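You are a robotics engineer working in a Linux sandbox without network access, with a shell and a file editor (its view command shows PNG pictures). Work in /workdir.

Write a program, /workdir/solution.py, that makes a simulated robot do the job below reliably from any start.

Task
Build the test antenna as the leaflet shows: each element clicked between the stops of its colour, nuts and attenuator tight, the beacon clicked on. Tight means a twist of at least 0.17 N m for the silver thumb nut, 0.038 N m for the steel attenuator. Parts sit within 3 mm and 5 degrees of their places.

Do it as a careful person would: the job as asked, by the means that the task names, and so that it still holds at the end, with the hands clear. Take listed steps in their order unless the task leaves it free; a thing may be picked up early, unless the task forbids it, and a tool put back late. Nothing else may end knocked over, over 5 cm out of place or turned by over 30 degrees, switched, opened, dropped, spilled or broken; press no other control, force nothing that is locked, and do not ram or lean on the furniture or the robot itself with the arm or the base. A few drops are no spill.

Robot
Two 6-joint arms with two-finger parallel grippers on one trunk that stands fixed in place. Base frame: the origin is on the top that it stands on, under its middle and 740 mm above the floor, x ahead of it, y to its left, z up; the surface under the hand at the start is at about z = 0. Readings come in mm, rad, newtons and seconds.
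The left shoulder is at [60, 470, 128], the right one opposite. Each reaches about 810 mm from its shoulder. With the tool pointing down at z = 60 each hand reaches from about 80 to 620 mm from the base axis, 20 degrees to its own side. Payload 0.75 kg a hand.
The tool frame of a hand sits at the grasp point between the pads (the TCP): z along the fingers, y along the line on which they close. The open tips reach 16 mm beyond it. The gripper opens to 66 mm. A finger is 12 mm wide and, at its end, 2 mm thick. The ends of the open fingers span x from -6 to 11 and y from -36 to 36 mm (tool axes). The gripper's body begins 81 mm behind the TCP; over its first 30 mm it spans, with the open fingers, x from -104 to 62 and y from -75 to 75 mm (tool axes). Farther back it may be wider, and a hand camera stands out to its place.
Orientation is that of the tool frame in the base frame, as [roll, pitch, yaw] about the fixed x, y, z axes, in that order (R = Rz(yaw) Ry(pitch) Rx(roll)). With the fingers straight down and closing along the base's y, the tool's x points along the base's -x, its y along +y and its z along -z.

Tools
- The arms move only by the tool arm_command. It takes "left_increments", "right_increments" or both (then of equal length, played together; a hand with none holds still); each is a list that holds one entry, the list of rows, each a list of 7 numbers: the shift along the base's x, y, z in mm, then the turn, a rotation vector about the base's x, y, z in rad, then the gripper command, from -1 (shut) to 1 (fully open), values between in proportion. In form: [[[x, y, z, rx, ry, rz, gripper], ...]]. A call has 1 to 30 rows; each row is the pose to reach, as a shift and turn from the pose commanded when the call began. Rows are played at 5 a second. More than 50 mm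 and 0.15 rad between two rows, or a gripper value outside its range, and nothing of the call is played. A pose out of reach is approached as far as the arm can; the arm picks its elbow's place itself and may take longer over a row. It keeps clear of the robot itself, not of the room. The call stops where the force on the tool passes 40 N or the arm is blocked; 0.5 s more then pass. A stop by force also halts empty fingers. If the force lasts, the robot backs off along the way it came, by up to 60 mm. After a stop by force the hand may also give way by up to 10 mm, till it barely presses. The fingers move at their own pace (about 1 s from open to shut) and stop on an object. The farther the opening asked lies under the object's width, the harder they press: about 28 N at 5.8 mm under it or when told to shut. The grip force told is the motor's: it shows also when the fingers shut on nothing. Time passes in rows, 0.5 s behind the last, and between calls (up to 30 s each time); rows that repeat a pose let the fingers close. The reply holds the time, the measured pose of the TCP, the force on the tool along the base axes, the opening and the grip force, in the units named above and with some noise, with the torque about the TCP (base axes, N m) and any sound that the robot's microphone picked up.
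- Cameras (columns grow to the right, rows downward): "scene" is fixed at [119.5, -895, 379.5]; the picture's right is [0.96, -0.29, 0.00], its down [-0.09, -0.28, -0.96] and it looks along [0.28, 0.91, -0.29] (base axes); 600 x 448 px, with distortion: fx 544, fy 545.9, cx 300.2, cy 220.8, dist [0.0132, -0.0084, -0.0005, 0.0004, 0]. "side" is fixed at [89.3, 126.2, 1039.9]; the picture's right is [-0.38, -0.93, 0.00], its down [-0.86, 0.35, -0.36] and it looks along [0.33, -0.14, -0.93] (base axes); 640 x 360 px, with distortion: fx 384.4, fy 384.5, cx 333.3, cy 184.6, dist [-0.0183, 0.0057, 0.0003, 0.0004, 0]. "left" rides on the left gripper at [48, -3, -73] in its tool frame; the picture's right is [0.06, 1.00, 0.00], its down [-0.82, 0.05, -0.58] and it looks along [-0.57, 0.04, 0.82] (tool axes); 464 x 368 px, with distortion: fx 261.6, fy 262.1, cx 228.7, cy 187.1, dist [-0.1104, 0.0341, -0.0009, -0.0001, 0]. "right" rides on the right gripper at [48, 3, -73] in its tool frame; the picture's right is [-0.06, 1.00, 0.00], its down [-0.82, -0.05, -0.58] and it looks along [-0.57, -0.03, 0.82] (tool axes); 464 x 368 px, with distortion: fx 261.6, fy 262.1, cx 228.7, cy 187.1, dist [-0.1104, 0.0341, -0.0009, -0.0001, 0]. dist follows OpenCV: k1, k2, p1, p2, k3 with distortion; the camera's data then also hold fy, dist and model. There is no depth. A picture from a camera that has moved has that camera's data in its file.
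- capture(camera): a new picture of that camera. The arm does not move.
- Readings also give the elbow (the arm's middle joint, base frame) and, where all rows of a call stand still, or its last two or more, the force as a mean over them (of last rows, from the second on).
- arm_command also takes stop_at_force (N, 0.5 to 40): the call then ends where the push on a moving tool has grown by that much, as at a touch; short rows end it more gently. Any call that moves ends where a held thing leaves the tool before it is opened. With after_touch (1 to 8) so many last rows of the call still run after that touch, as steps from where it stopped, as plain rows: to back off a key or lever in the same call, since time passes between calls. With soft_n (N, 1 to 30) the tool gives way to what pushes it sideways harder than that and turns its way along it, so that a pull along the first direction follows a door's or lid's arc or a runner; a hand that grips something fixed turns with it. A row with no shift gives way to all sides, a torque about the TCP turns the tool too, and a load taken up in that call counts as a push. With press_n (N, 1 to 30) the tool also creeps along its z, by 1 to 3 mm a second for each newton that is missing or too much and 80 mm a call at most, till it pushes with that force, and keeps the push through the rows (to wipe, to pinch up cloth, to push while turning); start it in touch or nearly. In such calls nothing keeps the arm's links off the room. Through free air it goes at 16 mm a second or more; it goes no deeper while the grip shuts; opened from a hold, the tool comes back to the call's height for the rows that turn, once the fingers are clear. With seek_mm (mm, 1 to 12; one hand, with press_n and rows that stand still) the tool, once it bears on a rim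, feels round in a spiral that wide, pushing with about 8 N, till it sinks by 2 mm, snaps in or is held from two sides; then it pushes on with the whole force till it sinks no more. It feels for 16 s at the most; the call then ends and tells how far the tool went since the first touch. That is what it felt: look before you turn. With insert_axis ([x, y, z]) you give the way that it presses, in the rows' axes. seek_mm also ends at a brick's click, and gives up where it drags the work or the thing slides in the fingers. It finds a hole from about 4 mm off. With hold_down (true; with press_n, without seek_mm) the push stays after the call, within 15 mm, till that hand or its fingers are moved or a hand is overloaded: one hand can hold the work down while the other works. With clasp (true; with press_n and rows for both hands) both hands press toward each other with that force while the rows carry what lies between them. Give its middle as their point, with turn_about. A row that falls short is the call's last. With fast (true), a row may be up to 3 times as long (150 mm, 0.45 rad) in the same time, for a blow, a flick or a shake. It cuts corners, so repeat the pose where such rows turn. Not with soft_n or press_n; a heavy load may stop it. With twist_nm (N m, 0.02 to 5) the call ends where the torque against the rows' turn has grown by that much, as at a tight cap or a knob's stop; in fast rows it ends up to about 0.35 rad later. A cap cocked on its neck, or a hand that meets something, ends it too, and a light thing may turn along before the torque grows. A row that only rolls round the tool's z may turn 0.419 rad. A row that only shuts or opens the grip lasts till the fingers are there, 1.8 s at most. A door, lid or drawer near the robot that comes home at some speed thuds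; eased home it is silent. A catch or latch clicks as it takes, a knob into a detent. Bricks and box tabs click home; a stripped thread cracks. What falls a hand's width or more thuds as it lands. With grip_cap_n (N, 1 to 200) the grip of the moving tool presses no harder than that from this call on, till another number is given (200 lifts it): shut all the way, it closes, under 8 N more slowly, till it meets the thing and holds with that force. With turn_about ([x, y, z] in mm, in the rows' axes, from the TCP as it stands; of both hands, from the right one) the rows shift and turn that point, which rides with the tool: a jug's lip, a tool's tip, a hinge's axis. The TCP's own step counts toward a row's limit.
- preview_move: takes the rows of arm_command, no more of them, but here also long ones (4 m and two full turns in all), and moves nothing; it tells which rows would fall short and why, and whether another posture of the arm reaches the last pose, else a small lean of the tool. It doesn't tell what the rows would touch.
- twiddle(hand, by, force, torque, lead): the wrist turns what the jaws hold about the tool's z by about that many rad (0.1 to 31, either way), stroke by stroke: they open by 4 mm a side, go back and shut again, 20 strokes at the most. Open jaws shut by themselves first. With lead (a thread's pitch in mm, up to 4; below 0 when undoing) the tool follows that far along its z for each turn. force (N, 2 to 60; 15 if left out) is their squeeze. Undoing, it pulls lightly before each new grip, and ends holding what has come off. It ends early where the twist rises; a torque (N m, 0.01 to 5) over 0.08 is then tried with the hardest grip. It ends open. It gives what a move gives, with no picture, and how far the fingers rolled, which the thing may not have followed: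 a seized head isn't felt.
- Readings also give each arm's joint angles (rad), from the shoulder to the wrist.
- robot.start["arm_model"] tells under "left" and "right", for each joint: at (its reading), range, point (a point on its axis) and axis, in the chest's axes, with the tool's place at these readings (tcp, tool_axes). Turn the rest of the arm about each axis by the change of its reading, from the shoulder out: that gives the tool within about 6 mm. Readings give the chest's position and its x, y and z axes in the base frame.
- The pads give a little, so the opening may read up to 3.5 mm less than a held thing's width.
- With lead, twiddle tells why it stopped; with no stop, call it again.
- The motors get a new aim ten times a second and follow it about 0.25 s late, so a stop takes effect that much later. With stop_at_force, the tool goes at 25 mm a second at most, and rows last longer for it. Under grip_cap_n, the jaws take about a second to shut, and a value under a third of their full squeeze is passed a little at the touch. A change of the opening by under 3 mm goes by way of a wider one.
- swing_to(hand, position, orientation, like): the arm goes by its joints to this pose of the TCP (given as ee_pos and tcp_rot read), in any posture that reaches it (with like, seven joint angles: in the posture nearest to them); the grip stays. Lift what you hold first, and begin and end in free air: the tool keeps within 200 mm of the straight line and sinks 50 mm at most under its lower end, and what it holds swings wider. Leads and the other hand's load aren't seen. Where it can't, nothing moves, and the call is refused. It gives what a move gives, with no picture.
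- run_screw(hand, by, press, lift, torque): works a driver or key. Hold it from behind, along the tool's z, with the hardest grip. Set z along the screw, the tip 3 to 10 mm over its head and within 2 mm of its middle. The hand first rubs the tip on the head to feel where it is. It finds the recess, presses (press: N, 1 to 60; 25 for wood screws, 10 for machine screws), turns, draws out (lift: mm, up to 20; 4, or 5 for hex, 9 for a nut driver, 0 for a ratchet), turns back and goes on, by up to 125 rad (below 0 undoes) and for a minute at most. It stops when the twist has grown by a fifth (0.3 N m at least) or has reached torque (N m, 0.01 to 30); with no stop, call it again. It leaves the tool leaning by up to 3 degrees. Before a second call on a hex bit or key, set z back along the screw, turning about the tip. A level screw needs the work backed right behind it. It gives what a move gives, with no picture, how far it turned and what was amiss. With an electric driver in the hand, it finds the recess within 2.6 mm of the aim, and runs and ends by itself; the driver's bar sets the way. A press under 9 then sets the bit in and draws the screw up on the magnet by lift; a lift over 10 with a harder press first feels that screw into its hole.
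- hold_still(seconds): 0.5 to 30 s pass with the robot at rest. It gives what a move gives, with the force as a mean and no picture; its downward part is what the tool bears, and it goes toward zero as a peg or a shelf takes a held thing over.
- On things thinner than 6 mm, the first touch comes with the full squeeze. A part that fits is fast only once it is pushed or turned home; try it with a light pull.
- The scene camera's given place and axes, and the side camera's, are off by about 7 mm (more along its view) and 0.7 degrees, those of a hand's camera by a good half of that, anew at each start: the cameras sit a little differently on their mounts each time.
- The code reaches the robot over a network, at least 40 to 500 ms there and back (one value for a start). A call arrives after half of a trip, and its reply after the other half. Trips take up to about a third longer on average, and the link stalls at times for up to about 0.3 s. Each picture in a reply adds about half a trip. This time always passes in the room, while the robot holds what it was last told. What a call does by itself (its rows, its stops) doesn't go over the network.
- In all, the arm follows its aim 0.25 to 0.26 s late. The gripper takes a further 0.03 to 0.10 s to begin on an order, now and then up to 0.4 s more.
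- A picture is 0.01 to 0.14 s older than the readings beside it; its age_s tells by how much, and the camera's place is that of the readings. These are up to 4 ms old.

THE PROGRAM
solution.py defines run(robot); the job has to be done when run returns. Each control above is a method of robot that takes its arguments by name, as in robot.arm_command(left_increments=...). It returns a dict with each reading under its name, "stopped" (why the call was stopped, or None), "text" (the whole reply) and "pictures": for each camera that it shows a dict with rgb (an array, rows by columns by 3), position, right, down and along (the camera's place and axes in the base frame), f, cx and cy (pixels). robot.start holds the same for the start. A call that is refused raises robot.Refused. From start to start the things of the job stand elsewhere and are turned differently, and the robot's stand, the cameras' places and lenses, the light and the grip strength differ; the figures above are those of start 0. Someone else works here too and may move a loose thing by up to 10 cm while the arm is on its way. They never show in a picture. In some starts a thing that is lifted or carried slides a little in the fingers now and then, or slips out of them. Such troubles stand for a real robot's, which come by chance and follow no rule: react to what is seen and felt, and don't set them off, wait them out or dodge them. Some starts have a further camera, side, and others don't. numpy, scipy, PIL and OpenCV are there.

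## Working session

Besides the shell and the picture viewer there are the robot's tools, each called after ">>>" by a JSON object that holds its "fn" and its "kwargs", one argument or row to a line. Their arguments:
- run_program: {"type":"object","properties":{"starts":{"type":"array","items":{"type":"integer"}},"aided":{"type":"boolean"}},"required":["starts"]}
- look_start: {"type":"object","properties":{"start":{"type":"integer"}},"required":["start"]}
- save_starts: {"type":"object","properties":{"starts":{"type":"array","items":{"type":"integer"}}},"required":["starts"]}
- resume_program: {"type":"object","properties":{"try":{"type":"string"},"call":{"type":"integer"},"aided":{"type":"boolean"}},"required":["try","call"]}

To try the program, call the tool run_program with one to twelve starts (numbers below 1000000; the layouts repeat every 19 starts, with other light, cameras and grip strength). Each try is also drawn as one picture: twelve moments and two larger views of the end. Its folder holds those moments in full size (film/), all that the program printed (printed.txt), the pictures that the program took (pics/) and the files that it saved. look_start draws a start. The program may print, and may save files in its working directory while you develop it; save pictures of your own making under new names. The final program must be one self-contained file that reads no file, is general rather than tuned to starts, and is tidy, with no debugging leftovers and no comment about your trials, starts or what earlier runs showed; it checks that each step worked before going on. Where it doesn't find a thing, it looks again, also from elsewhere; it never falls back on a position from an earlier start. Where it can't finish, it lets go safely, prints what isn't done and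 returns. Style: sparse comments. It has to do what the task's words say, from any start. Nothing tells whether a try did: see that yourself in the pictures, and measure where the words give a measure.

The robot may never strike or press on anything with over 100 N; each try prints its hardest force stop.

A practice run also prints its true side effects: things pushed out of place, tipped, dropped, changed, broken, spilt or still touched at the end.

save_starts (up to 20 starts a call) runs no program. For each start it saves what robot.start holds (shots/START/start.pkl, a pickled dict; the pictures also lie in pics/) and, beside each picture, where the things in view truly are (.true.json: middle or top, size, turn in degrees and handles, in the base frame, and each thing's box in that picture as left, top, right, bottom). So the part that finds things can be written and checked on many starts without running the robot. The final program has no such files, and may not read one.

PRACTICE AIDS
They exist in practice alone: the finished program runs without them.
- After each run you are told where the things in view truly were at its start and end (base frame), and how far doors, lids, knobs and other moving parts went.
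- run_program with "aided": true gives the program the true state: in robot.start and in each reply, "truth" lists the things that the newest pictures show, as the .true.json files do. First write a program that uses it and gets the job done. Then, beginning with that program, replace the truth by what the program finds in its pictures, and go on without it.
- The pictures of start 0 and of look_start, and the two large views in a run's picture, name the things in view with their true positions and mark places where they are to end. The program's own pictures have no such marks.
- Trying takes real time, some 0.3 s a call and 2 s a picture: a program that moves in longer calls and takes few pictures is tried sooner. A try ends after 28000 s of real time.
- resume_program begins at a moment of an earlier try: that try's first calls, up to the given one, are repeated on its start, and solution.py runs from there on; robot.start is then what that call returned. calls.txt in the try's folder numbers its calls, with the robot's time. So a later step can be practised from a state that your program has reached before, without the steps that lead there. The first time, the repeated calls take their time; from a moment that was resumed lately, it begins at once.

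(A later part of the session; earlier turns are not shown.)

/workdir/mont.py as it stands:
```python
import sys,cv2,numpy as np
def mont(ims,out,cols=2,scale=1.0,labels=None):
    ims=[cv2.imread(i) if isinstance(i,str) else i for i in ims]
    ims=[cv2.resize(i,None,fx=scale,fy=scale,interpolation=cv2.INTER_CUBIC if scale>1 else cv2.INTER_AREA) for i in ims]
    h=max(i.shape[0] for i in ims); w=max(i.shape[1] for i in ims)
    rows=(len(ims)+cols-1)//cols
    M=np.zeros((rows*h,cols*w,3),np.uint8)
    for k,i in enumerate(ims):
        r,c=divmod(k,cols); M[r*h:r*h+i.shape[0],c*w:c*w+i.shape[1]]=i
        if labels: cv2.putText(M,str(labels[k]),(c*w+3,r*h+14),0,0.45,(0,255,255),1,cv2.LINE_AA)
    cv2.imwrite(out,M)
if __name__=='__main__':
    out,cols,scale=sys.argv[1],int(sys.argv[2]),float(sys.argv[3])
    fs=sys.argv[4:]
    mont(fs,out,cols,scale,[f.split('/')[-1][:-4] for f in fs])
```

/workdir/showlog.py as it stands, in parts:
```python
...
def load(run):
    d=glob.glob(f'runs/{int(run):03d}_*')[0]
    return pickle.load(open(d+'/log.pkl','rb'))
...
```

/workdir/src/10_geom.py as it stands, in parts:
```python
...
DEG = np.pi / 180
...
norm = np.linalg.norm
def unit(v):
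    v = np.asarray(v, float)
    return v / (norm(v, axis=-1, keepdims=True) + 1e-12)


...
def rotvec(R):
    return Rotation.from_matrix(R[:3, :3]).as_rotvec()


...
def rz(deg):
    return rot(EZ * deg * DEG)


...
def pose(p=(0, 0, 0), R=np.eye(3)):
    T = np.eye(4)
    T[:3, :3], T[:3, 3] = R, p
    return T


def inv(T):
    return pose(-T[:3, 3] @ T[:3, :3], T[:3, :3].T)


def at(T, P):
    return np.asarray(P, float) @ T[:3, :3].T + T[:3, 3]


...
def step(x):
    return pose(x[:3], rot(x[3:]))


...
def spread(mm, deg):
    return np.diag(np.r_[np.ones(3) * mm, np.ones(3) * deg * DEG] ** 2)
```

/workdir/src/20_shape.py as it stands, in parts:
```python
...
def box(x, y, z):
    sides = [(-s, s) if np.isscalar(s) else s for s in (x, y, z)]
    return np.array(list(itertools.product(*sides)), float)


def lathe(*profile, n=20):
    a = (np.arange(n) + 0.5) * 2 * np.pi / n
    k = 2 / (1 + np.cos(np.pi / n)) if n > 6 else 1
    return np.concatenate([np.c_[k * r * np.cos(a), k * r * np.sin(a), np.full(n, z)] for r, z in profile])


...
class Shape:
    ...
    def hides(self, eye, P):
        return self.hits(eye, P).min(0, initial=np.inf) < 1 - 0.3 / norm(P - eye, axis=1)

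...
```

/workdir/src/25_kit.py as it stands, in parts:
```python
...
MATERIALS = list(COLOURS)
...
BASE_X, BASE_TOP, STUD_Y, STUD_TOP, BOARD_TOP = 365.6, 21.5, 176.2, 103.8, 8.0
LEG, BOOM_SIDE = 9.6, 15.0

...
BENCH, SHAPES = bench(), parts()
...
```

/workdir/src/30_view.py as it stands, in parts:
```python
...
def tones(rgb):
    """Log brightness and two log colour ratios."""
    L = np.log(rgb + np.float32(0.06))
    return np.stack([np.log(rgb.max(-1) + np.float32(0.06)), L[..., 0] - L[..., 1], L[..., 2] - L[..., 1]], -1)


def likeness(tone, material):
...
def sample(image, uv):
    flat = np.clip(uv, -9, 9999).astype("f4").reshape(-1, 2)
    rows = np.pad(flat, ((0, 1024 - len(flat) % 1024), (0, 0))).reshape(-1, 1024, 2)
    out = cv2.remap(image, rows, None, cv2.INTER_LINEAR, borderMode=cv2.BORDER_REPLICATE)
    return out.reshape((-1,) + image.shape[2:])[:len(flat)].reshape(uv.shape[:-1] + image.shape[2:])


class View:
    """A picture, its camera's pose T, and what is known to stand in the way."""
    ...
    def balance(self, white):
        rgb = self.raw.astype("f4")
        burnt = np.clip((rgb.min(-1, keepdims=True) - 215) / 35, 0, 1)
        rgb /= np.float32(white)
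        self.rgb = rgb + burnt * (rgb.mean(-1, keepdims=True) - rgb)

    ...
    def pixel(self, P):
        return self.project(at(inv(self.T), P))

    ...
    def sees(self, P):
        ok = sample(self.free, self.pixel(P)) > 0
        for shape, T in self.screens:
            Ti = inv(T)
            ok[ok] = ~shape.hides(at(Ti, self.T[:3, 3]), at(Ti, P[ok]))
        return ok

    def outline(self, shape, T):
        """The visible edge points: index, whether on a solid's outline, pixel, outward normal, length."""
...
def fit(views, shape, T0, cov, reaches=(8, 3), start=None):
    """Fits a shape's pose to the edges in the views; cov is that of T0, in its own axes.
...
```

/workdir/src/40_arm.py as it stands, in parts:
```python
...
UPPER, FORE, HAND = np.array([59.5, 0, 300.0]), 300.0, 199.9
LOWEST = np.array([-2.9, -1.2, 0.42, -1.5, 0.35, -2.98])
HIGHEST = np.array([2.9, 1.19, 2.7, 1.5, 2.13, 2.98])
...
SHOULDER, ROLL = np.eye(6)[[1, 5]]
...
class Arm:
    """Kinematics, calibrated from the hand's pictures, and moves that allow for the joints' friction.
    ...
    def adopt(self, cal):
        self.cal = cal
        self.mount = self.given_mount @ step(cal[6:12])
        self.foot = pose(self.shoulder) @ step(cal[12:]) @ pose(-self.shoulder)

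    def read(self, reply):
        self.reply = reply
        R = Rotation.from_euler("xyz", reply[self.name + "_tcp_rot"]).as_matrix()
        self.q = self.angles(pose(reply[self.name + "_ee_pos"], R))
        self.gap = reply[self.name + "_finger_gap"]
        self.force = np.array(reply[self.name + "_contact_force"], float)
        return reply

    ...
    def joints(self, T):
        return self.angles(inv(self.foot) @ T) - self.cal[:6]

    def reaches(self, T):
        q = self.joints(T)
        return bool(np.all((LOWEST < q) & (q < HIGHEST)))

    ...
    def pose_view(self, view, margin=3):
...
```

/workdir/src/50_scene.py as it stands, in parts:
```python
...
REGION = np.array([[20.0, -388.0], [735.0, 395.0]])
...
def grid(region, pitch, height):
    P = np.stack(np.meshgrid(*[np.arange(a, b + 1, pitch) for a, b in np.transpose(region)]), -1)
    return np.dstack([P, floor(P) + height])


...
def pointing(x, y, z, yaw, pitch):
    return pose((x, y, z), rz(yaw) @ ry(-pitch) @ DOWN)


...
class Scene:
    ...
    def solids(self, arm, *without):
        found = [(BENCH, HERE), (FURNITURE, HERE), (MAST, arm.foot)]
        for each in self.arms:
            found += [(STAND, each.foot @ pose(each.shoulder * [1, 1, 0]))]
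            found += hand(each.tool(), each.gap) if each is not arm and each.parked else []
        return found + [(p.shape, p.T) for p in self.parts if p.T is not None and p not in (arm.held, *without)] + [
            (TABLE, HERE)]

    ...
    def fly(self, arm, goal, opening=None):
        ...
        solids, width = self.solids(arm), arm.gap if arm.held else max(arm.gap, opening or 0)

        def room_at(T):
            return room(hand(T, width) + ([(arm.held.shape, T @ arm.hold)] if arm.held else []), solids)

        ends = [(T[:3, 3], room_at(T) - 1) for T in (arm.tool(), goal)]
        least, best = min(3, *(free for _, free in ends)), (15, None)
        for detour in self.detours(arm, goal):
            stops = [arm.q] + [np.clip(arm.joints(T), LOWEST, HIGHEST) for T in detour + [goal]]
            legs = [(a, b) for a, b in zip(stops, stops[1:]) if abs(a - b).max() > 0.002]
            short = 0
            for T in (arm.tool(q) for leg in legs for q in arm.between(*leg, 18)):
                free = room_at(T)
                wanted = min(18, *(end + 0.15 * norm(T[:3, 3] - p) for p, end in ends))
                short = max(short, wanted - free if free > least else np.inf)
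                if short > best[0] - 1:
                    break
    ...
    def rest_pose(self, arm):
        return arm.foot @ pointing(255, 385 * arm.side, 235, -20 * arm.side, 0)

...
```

View /workdir/runs/024_start207/film.png

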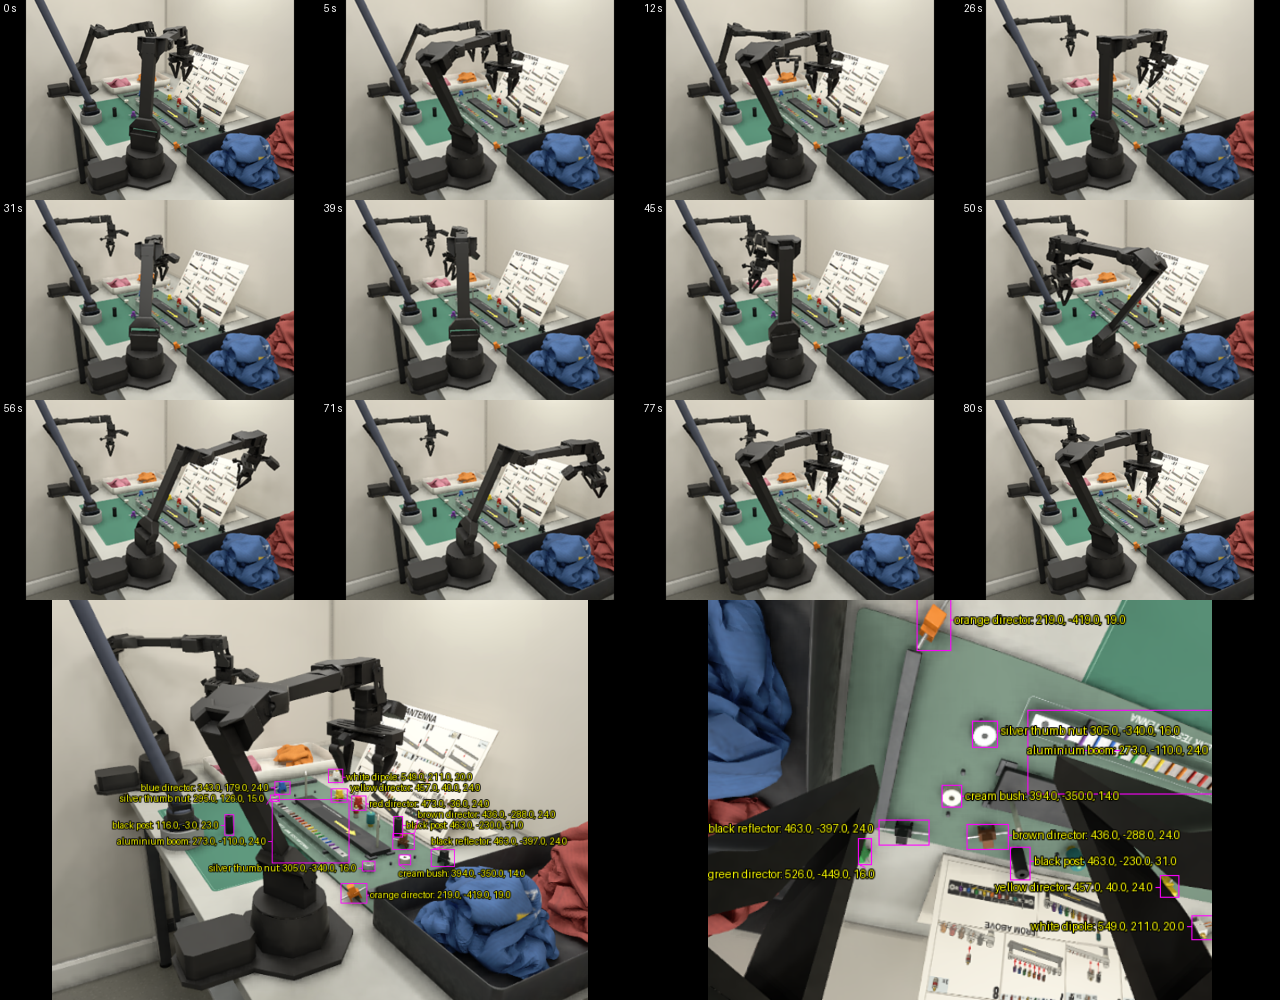

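```bash
cd /workdir && python3 - <<'E'
s=open('src/40_arm.py').read()
s=s.replace('''        self.foot = pose(self.shoulder) @ step(cal[12:]) @ pose(-self.shoulder)
''','''        self.foot = pose(self.shoulder) @ step(cal[12:]) @ pose(-self.shoulder)
        behind = (SIDE_WALL - 70 - at(self.foot, self.shoulder)[1]) / UPPER[2]
        self.lowest = np.where(SHOULDER, np.clip(-behind, -0.7, -0.18), LOWEST)
''')
s=s.replace("(LOWEST < q)","(self.lowest < q)")
open('src/40_arm.py','w').write(s)
s=open('src/25_kit.py').read()
s=s.replace("LEG, BOOM_SIDE = 9.6, 15.0","LEG, BOOM_SIDE, SIDE_WALL = 9.6, 15.0, 710.0")
open('src/25_kit.py','w').write(s)
s=open('src/50_scene.py').read()
s=s.replace("arm.joints(T), LOWEST, HIGHEST","arm.joints(T), arm.lowest, HIGHEST").replace("pointing(255, 385 * arm.side, 235","pointing(360, 390 * arm.side, 225")
open('src/50_scene.py','w').write(s)
s=open('dev.py').read()
s+='''
KIND={'aluminium boom':'boom','black post':'post','cream bush':'bush','silver thumb nut':'nut','steel attenuator':'attenuator'}
def kind_of(n): return KIND.get(n,'beacon' if 'beacon' in n else n.split()[0])
def mkarms(D):
    arms=[]
    for d in D:
        A=Arm.__new__(Arm); A.__dict__.update(d); A.adopt(A.cal); A.held=None; arms.append(A)
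    return arms
def mkviews(S,D):
    V=[]
    for d in D:
        v=View.__new__(View); v.__dict__.update(d); v.arm=A=[a for a in S.arms if a.name==d['arm']][0]
        v.free=np.zeros(v.raw.shape[:2],'u1'); v.balance(A.white); A.pose_view(v); v.screens=S.solids(A,*S.parts)[:-1]; V.append(v)
    return V
def survey(n):
    d=pickle.load(open(sorted(glob.glob(f'/workdir/runs/*_start{n}/state_survey.pkl'))[-1],'rb'))
    S=Scene.__new__(Scene); S.arms=mkarms(d['arms']); S.parts=[]; S.rng=np.random.default_rng(0)
    for A in S.arms: A.parked=False
    tr=[]
    for t in d['truth']:
        t['kind']=kind_of(t['name'])
        if t['kind'] in SHAPES and not any(u['kind']==t['kind'] and norm(u['centre']-t['centre'])<8 for u in tr): tr.append(t)
    return S,mkviews(S,d['far']),tr,[(dict(t,kind=kind_of(t['name'])),mkviews(S,v)) for t,v in d['close']]
def crop(v,p,mm=40,out=120,items=()):
    uv=v.pixel(p); r=mm*v.focal[0]/at(inv(v.T),p)[2]; k=out/2/r
    im=cv2.warpAffine(np.clip(v.rgb[...,::-1]*180,0,255).astype('u1'),np.array([[k,0,out/2-k*uv[0]],[0,k,out/2-k*uv[1]]]),(out,out),flags=cv2.INTER_CUBIC)
    for sh,T in items:
        i,rim,u,n,ln=v.outline(sh,T)
        for a in u[rim]: cv2.circle(im,tuple((((a-uv)*k+out/2)*8).round().astype(int)),3,(255,0,255),-1,cv2.LINE_AA,3)
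    return im
def sheet(ims,cols,f='v/a.png'):
    ims=list(ims); ims+=[ims[0]*0]*(-len(ims)%cols); cv2.imwrite(f,np.vstack([np.hstack(ims[i:i+cols]) for i in range(0,len(ims),cols)]))
def label(im,t): cv2.putText(im,t,(2,11),0,.38,(0,255,255),1,cv2.LINE_AA); return im
SURV=[n for n in range(190,209) if n!=207]
'''
open('dev.py','w').write(s)
E
cat > t7.py <<'E'
from dev import *
rows={k:[] for k in ('bush','nut','white','black','post')}
for n in SURV[:16]:
    S,V,tr,cl=survey(n)
    for k in rows:
        t=[t for t in tr if t['kind']==k][0]; W=sorted([v for v in V if v.sees(t['centre']+box(12,12,(0,))).all()],key=lambda v:norm(v.T[:3,3]-t['centre']))
        rows[k].append([label(crop(v,t['centre'],32,112),'%d %d'%(n,norm(v.T[:3,3]-t['centre']))) for v in (W[0],W[min(2,len(W)-1)])])
sheet([r[j] for k in rows for j in (0,1) for r in rows[k]],16)
E
python3 t7.py
```

```text
(no output)
```

View /workdir/v/a.png

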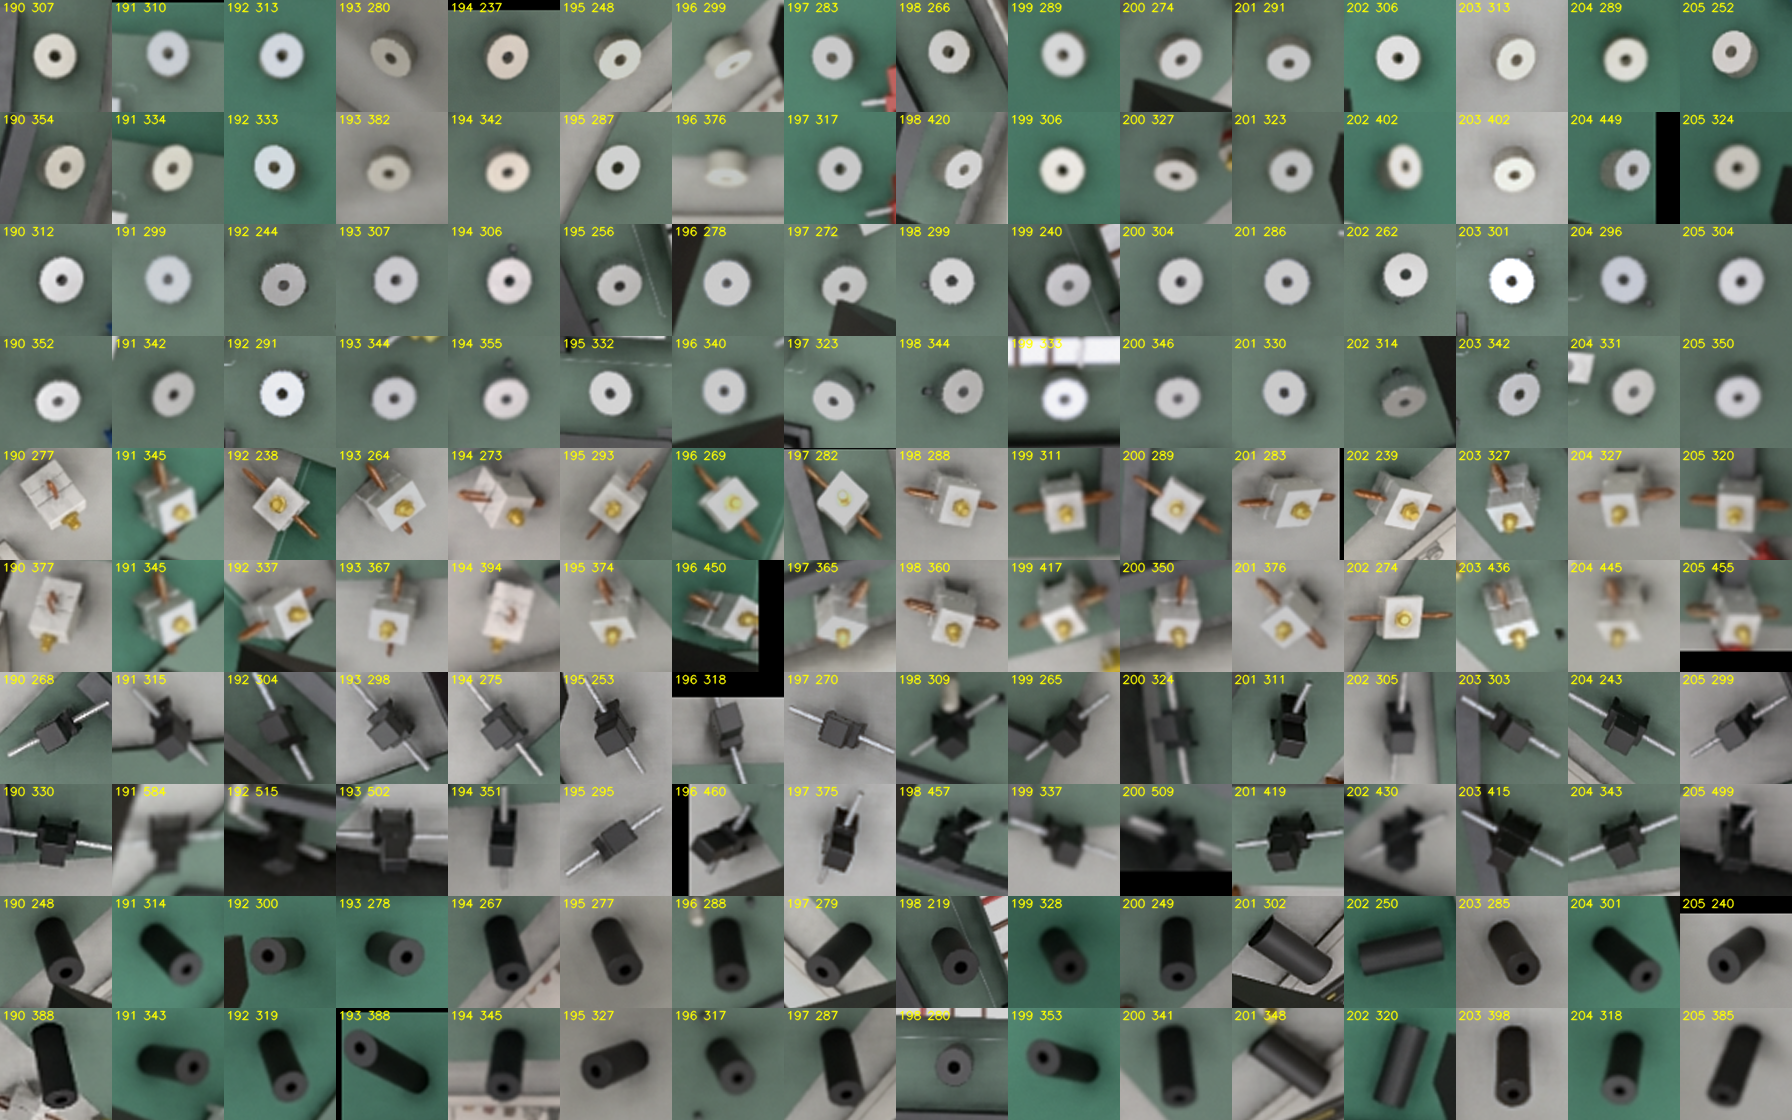

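```bash
cd /workdir && cat > t7.py <<'E'
from dev import *
P=grid(REGION,10,0).reshape(-1,3); h=P[:,2]; P=P+[0,0,.5]
for n in (191,192,194,203):
    S,V,tr,cl=survey(n)
    for A in S.arms[:1+(n==194)]:
        print(n,A.name,A.white)
        for v in [v for v in V+[v for c in cl for v in c[1]] if v.arm is A][::2]:
            ok=v.sees(P); t=tones(sample(v.rgb,v.pixel(P))); s=''
            for nm,m in (('tab',h==0),('mat',abs(h-.3)<.05),('brd',h==8)):
                s+=' %s %5.2f %6.3f %6.3f |'%(nm,*np.median(t[ok&m],0)) if (ok&m).sum()>15 else ' '*26
            for u in tr:
                if u['kind'] in('nut','bush'):
                    Q=u['centre']+lathe((8,6),n=8)
                    if v.sees(Q).all(): s+=' %s %.2f %.2f'%(u['kind'][0],*np.median(tones(sample(v.rgb,v.pixel(Q))),0)[1:])
            print(s)
E
python3 t7.py
```

```text
191 left [208.41 200.   192.18]
 tab  0.01  0.001 -0.027 | mat -0.45 -0.413 -0.148 | brd -0.33 -0.161 -0.093 | b -0.02 0.03 n -0.02 0.02
 tab  0.09 -0.001 -0.025 | mat -0.27 -0.430 -0.150 | brd -0.25 -0.164 -0.092 |
 tab  0.12 -0.008 -0.017 | mat -0.25 -0.431 -0.152 | brd -0.15 -0.162 -0.086 |
 tab  0.14 -0.003 -0.024 |                           brd -0.11 -0.163 -0.091 | n 0.00 0.00
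 tab  0.04 -0.001 -0.024 | mat -0.24 -0.430 -0.150 | brd -0.17 -0.162 -0.086 | b -0.02 -0.00 n -0.03 -0.01
 tab -0.01  0.004 -0.037 | mat -0.30 -0.434 -0.155 |                          
 tab  0.12 -0.002 -0.025 | mat -0.18 -0.430 -0.150 | brd -0.21 -0.164 -0.091 | b 0.00 0.00 n 0.00 0.00
 tab  0.04 -0.007 -0.020 | mat -0.17 -0.427 -0.149 | brd -0.11 -0.163 -0.088 | b -0.00 -0.04
 tab  0.07 -0.001 -0.022 |                           brd -0.18 -0.167 -0.089 |
192 left [202.93 192.31 173.47]
 tab -0.10  0.009 -0.029 | mat -0.49 -0.419 -0.152 | brd -0.35 -0.156 -0.090 | n -0.01 0.03
 tab -0.06  0.007 -0.024 | mat -0.34 -0.430 -0.155 | brd -0.37 -0.160 -0.095 | n 0.01 0.00
 tab -0.02  0.007 -0.022 | mat -0.36 -0.429 -0.152 | brd -0.36 -0.159 -0.093 | b -0.04 0.02 b -0.03 0.01 n -0.02 0.04
 tab -0.07  0.009 -0.023 | mat -0.37 -0.408 -0.145 | brd -0.31 -0.154 -0.087 | n -0.02 0.05
 tab -0.10  0.013 -0.035 | mat -0.41 -0.432 -0.156 | brd -0.34 -0.156 -0.095 |
                           mat -0.40 -0.421 -0.150 | brd -0.41 -0.156 -0.093 | b -0.03 0.03 n -0.01 0.03
 tab  0.16  0.004 -0.008 | mat -0.32 -0.425 -0.148 |                           b -0.00 -0.02 b -0.02 -0.00
194 left [170.02 183.08 185.37]
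 tab -0.08  0.030 -0.027 | mat -0.45 -0.432 -0.144 | brd -0.34 -0.147 -0.086 | n 0.03 0.01
 tab  0.08  0.033 -0.027 | mat -0.29 -0.436 -0.147 | brd -0.27 -0.149 -0.087 | b 0.03 -0.03
 tab  0.01  0.032 -0.027 | mat -0.28 -0.437 -0.144 | brd -0.28 -0.150 -0.086 | b 0.03 -0.03 n 0.03 0.01
 tab -0.09  0.031 -0.028 |                                                    
 tab -0.08  0.035 -0.034 | mat -0.38 -0.442 -0.144 | brd -0.25 -0.147 -0.083 |
 tab -0.29  0.028 -0.029 |                           brd -0.29 -0.146 -0.086 |
 tab -0.04  0.031 -0.025 |                           brd -0.40 -0.153 -0.091 | b 0.05 -0.06 n 0.01 0.00
 tab -0.07  0.032 -0.028 | mat -0.78 -0.522 -0.171 | brd -0.38 -0.152 -0.087 | b 0.05 -0.04 n 0.03 0.01
 tab -0.12  0.030 -0.031 | mat -0.38 -0.444 -0.149 | brd -0.46 -0.154 -0.091 |
 tab -0.17  0.033 -0.032 | mat -0.50 -0.453 -0.149 | brd -0.40 -0.150 -0.085 | n 0.03 -0.02
194 right [208.41 220.   215.99]
 tab -0.08  0.010 -0.024 | mat -0.33 -0.439 -0.139 | brd -0.34 -0.163 -0.084 | b 0.00 0.00 n 0.00 0.00
 tab -0.05  0.013 -0.023 | mat -0.34 -0.439 -0.139 | brd -0.40 -0.165 -0.086 | b 0.00 0.00 n 0.01 0.01
 tab  0.10  0.010 -0.017 | mat -0.27 -0.440 -0.141 | brd -0.25 -0.165 -0.085 | b 0.00 -0.00
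 tab  0.07  0.010 -0.021 | mat -0.25 -0.441 -0.141 | brd -0.24 -0.165 -0.085 | n 0.01 -0.00
 tab -0.06  0.012 -0.025 |                           brd -0.21 -0.161 -0.085 |
 tab -0.03  0.011 -0.027 |                           brd -0.22 -0.166 -0.089 |
203 left [193.78 181.54 161.56]
 tab  0.02  0.005 -0.020 | mat -0.32 -0.435 -0.142 | brd -0.29 -0.162 -0.085 | b -0.01 -0.03 n 0.00 0.00
 tab -0.06  0.005 -0.018 | mat -0.42 -0.448 -0.147 | brd -0.37 -0.164 -0.085 | b 0.00 -0.03
 tab  0.01 -0.000 -0.010 | mat -0.38 -0.445 -0.146 | brd -0.31 -0.163 -0.083 |
 tab  0.01  0.003 -0.017 | mat -0.29 -0.341 -0.137 | brd -0.25 -0.160 -0.081 | b -0.00 -0.03 n 0.00 0.00
 tab -0.06  0.005 -0.020 |                           brd -0.36 -0.164 -0.090 | b -0.00 -0.03
 tab  0.02 -0.001 -0.014 | mat -0.35 -0.447 -0.145 | brd -0.27 -0.163 -0.081 | b -0.01 -0.02 n -0.01 -0.00
 tab -0.13  0.008 -0.022 |                           brd -0.39 -0.161 -0.086 | b 0.02 -0.04
 tab -0.08  0.004 -0.019 |                           brd -0.43 -0.165 -0.090 | b -0.01 -0.02 n 0.00 0.00
 tab -0.07  0.006 -0.020 |                           brd -0.39 -0.164 -0.089 | b -0.00 -0.03
```

```bash
cd /workdir && cat > t7.py <<'E'
from dev import *
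from collections import defaultdict
D=defaultdict(list); SC=defaultdict(list); E=defaultdict(list)
for n in SURV:
    S,V,tr,cl=survey(n); VV=V+[v for c in cl for v in c[1]]
    for t in tr:
        if t['tilt']>1: continue
        sh=SHAPES[t['kind']]; T0=pose(t['centre']-sh.middle,rz(t['yaw']))
        W=[v for v in VV if v.sees(t['centre'][None])[0] and norm(v.T[:3,3]-t['centre'])<420]
        T,inf,sc=fit(W,sh,T0,spread(2,2),(4,3)); SC[t['kind']].append(sc); E[t['kind']].append(np.r_[(T-T0)[:3,3],rotvec(inv(T0)@T)/DEG])
        for v in W:
            eye=at(inv(T),v.T[:3,3]); ok=(unit(eye-sh.skin)*sh.skin_normal).sum(1)>.35; ok[ok]=~sh.hides(eye,sh.skin[ok]); ok&=v.sees(at(T,sh.skin))
            uv=v.pixel(at(T,sh.skin[ok])); tn=tones(sample(v.rgb,uv)); burnt=sample(v.raw.max(2),uv)
            for m in set(sh.skin_material[ok]):
                i=sh.skin_material[ok]==m; k=t['kind']
                D[(k if MATERIALS[m]!='metal' or k in('nut','boom') else 'rod',MATERIALS[m])].append(np.c_[tn[i],burnt[i],likeness(tn[i],m),sh.skin_normal[ok][i,2]])
for k in SC: print(k,len(SC[k]),np.percentile(SC[k],[0,10,50]),np.mean(E[k],0),np.std(E[k],0))
for k,v in sorted(D.items()):
    v=np.concatenate(v)
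    for nm,w in ([('',v)] if k not in (('bush','cream'),('nut','metal'),('white','white')) else [('top',v[v[:,5]>.5]),('topu',v[(v[:,5]>.5)&(v[:,3]<215)]),('side',v[v[:,5]<.5])]):
        print(k,nm,len(w),*[np.percentile(w[:,j],[10,50,90]) for j in range(3)],'like %.2f'%w[:,4].mean())
E
python3 t7.py
```

```text
Traceback (most recent call last):
  File "/workdir/t7.py", line 10, in <module>
    T,inf,sc=fit(W,sh,T0,spread(2,2),(4,3)); SC[t['kind']].append(sc); E[t['kind']].append(np.r_[(T-T0)[:3,3],rotvec(inv(T0)@T)/DEG])
             ~~~^^^^^^^^^^^^^^^^^^^^^^^^^^^
  File "/workdir/src/30_view.py", line 129, in fit
    m = {key: np.concatenate([f[key] for f in found]) for key in found[0]}
                                                                 ~~~~~^^^
IndexError: list index out of range
```

```bash
cd /workdir && sed -i "s/^        T,inf,sc=fit(W/        if not W: print('unseen',n,t); continue\n        T,inf,sc=fit(W/" t7.py && python3 t7.py
```

```text
unseen 194 {'name': 'cream bush', 'centre': array([425., 236.,  14.]), 'size': [24.0, 24.0, 12.0], 'yaw': -27.0, 'tilt': 0, 'foot_top_z': [8.0, 20.0], 'kind': 'bush'}
unseen 201 {'name': 'cream bush', 'centre': array([360., 236.,  14.]), 'size': [24.0, 24.0, 12.0], 'yaw': -90.0, 'tilt': 0, 'foot_top_z': [8.0, 20.0], 'kind': 'bush'}
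boom 14 [0.67 0.71 0.77] [-0.08  0.08  0.43 -0.1  -0.03  0.06] [0.3  0.13 0.39 0.98 0.25 0.07]
post 34 [0.5  0.6  0.86] [ 0.23  0.02  0.05  0.18 -0.07  0.52] [0.65 0.86 1.12 0.38 0.57 1.07]
bush 32 [0.7  0.72 0.8 ] [ 0.07 -0.02  0.27 -0.12 -0.1   0.02] [0.54 0.59 1.1  0.93 0.81 0.21]
nut 34 [0.65 0.72 0.78] [ 0.06  0.02  0.24  0.04 -0.26 -0.01] [0.44 0.54 0.71 1.1  0.82 0.15]
black 17 [0.66 0.71 0.8 ] [ 0.15  0.09 -1.04  0.13  0.14 -0.03] [0.68 0.82 1.23 0.84 0.65 0.57]
brown 15 [0.65 0.7  0.82] [ 0.06 -0.32  0.01  0.14  0.04 -0.05] [0.76 1.05 0.76 0.47 0.49 0.74]
orange 16 [0.65 0.74 0.81] [ 0.32 -0.25 -0.71 -0.02 -0.05 -0.21] [0.79 0.91 1.46 0.39 0.37 0.6 ]
green 16 [0.67 0.76 0.84] [ 0.43 -0.21  0.05 -0.01  0.04 -0.37] [0.43 0.36 0.7  0.63 0.51 0.69]
blue 15 [0.67 0.77 0.83] [ 0.04  0.17  0.5  -0.26  0.03  0.04] [0.54 0.62 1.27 0.65 0.24 0.58]
attenuator 1 [0.73 0.73 0.73] [-0.12  1.02  0.14  0.41 -0.41 -0.03] [0. 0. 0. 0. 0. 0.]
white 15 [0.63 0.7  0.79] [-0.34  0.63 -1.22  0.2  -0.17 -0.02] [0.7  0.65 0.84 0.39 0.36 0.41]
red 14 [0.74 0.79 0.85] [ 0.18  0.25  0.19 -0.16 -0.07  0.1 ] [0.33 0.52 0.79 0.39 0.37 0.41]
yellow 16 [0.72 0.77 0.85] [-0.07  0.16  0.25  0.18  0.01  0.01] [0.82 0.59 0.87 0.52 0.38 0.48]
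purple 16 [0.74 0.77 0.83] [ 0.12  0.33  0.42 -0.15  0.13 -0.04] [0.4  0.46 0.9  0.6  0.37 0.34]
('attenuator', 'gold')  64 [-0.43 -0.13  0.21] [0.05 0.12 0.16] [-0.8  -0.5  -0.24] like 0.84
('attenuator', 'red')  99 [-0.83 -0.68 -0.48] [0.11 0.55 0.92] [-0.22 -0.17 -0.13] like 0.42
('attenuator', 'steel')  347 [-0.8  -0.35  0.21] [-0.13  0.01  0.08] [-0.16 -0.13 -0.05] like 0.65
('black', 'black')  9855 [-1.74 -1.07 -0.61] [-0.12 -0.    0.02] [-0.1  -0.02  0.01] like 0.82
('blue', 'blue')  10939 [-0.63 -0.22  0.14] [-0.75 -0.47 -0.27] [0.29 0.48 0.57] like 0.80
('boom', 'black')  353 [-1.28 -0.63 -0.  ] [-0.02  0.01  0.03] [-0.03  0.01  0.03] like 0.54
('boom', 'blue')  346 [-0.37 -0.08  0.12] [-0.38 -0.2  -0.07] [0.11 0.31 0.47] like 0.46
('boom', 'brown')  703 [-0.71 -0.3   0.07] [0.03 0.15 0.28] [-0.2  -0.07  0.  ] like 0.38
('boom', 'green')  518 [-0.49 -0.17  0.11] [-0.6 -0.3 -0.1] [-0.45 -0.23 -0.06] like 0.37
('boom', 'hole')  155 [-0.6  -0.26  0.06] [-0.02  0.    0.02] [-0.01  0.01  0.03] like 0.57
('boom', 'metal')  15833 [-0.62  0.13  0.29] [-0.13 -0.    0.03] [-0.07  0.    0.03] like 0.84
('boom', 'orange')  739 [-0.31  0.05  0.22] [0.1  0.3  0.46] [-0.55 -0.25 -0.06] like 0.38
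('boom', 'purple')  255 [-0.55 -0.19  0.06] [0.03 0.15 0.27] [0.13 0.29 0.46] like 0.49
('boom', 'red')  669 [-0.41 -0.04  0.16] [0.21 0.51 0.8 ] [-0.06 -0.02  0.01] like 0.58
('boom', 'white')  373 [-0.32  0.08  0.26] [-0.02  0.    0.02] [-0.03 -0.    0.02] like 0.86
('boom', 'yellow')  280 [-0.35 -0.    0.23] [0.01 0.09 0.13] [-0.84 -0.51 -0.18] like 0.65
('brown', 'brown')  8142 [-1.24 -0.66 -0.2 ] [0.08 0.29 0.39] [-0.41 -0.25 -0.12] like 0.65
('bush', 'cream') top 16132 [-0.08  0.17  0.26] [-0.03  0.    0.02] [-0.06 -0.02  0.01] like 0.91
('bush', 'cream') topu 4349 [-0.28 -0.03  0.13] [-0.08  0.01  0.03] [-0.08 -0.05 -0.01] like 0.84
('bush', 'cream') side 4744 [-0.77 -0.47 -0.19] [-0.09 -0.01  0.03] [-0.14 -0.09 -0.05] like 0.75
('bush', 'hole')  770 [-0.85 -0.41  0.03] [-0.01  0.03  0.05] [-0.17 -0.08 -0.01] like 0.66
('green', 'green')  8555 [-0.77 -0.36 -0.02] [-0.97 -0.67 -0.39] [-0.7  -0.49 -0.31] like 0.81
('nut', 'hole')  1553 [-0.95 -0.55 -0.11] [-0.01  0.    0.02] [-0.02  0.01  0.03] like 0.82
('nut', 'metal') top 19769 [-0.08  0.15  0.29] [-0.02  0.    0.01] [-0.01  0.    0.03] like 0.97
('nut', 'metal') topu 6936 [-0.21 -0.02  0.13] [-0.04 -0.    0.02] [-0.02  0.    0.03] like 0.97
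('nut', 'metal') side 4667 [-0.85 -0.68 -0.31] [-0.16 -0.12 -0.04] [-0.1  -0.07 -0.02] like 0.74
('orange', 'orange')  8718 [-0.59 -0.11  0.23] [0.26 0.46 0.57] [-0.99 -0.6  -0.29] like 0.71
('post', 'black')  27828 [-1.88 -1.54 -0.74] [-0.2  -0.05  0.02] [-0.14 -0.06  0.01] like 0.71
('post', 'hole')  1152 [-2.66 -2.04 -1.2 ] [-0.03  0.01  0.07] [-0.08 -0.01  0.02] like 0.99
('purple', 'purple')  12525 [-0.98 -0.41 -0.01] [0.12 0.36 0.49] [0.28 0.57 0.75] like 0.84
('red', 'red')  10251 [-0.63 -0.2   0.13] [0.45 0.86 1.12] [-0.2  -0.1  -0.04] like 0.83
('rod', 'metal')  9247 [-0.37 -0.1   0.1 ] [-0.07 -0.01  0.08] [-0.06 -0.    0.04] like 0.79
('white', 'copper')  2853 [-0.53 -0.29 -0.06] [0.03 0.22 0.4 ] [-0.42 -0.21 -0.07] like 0.70
('white', 'gold')  2017 [-0.13  0.03  0.16] [0.03 0.1  0.17] [-0.69 -0.39 -0.12] like 0.73
('white', 'white') top 4812 [-0.12  0.12  0.21] [-0.01  0.01  0.04] [-0.07 -0.02  0.  ] like 0.87
('white', 'white') topu 1566 [-0.32 -0.04  0.11] [-0.01  0.02  0.06] [-0.1  -0.03 -0.01] like 0.85
('white', 'white') side 6638 [-0.55 -0.27 -0.08] [-0.03  0.    0.03] [-0.08 -0.05 -0.03] like 0.91
('yellow', 'yellow')  13143 [-0.45 -0.05  0.21] [0.01 0.11 0.16] [-1.44 -0.95 -0.47] like 0.83
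```

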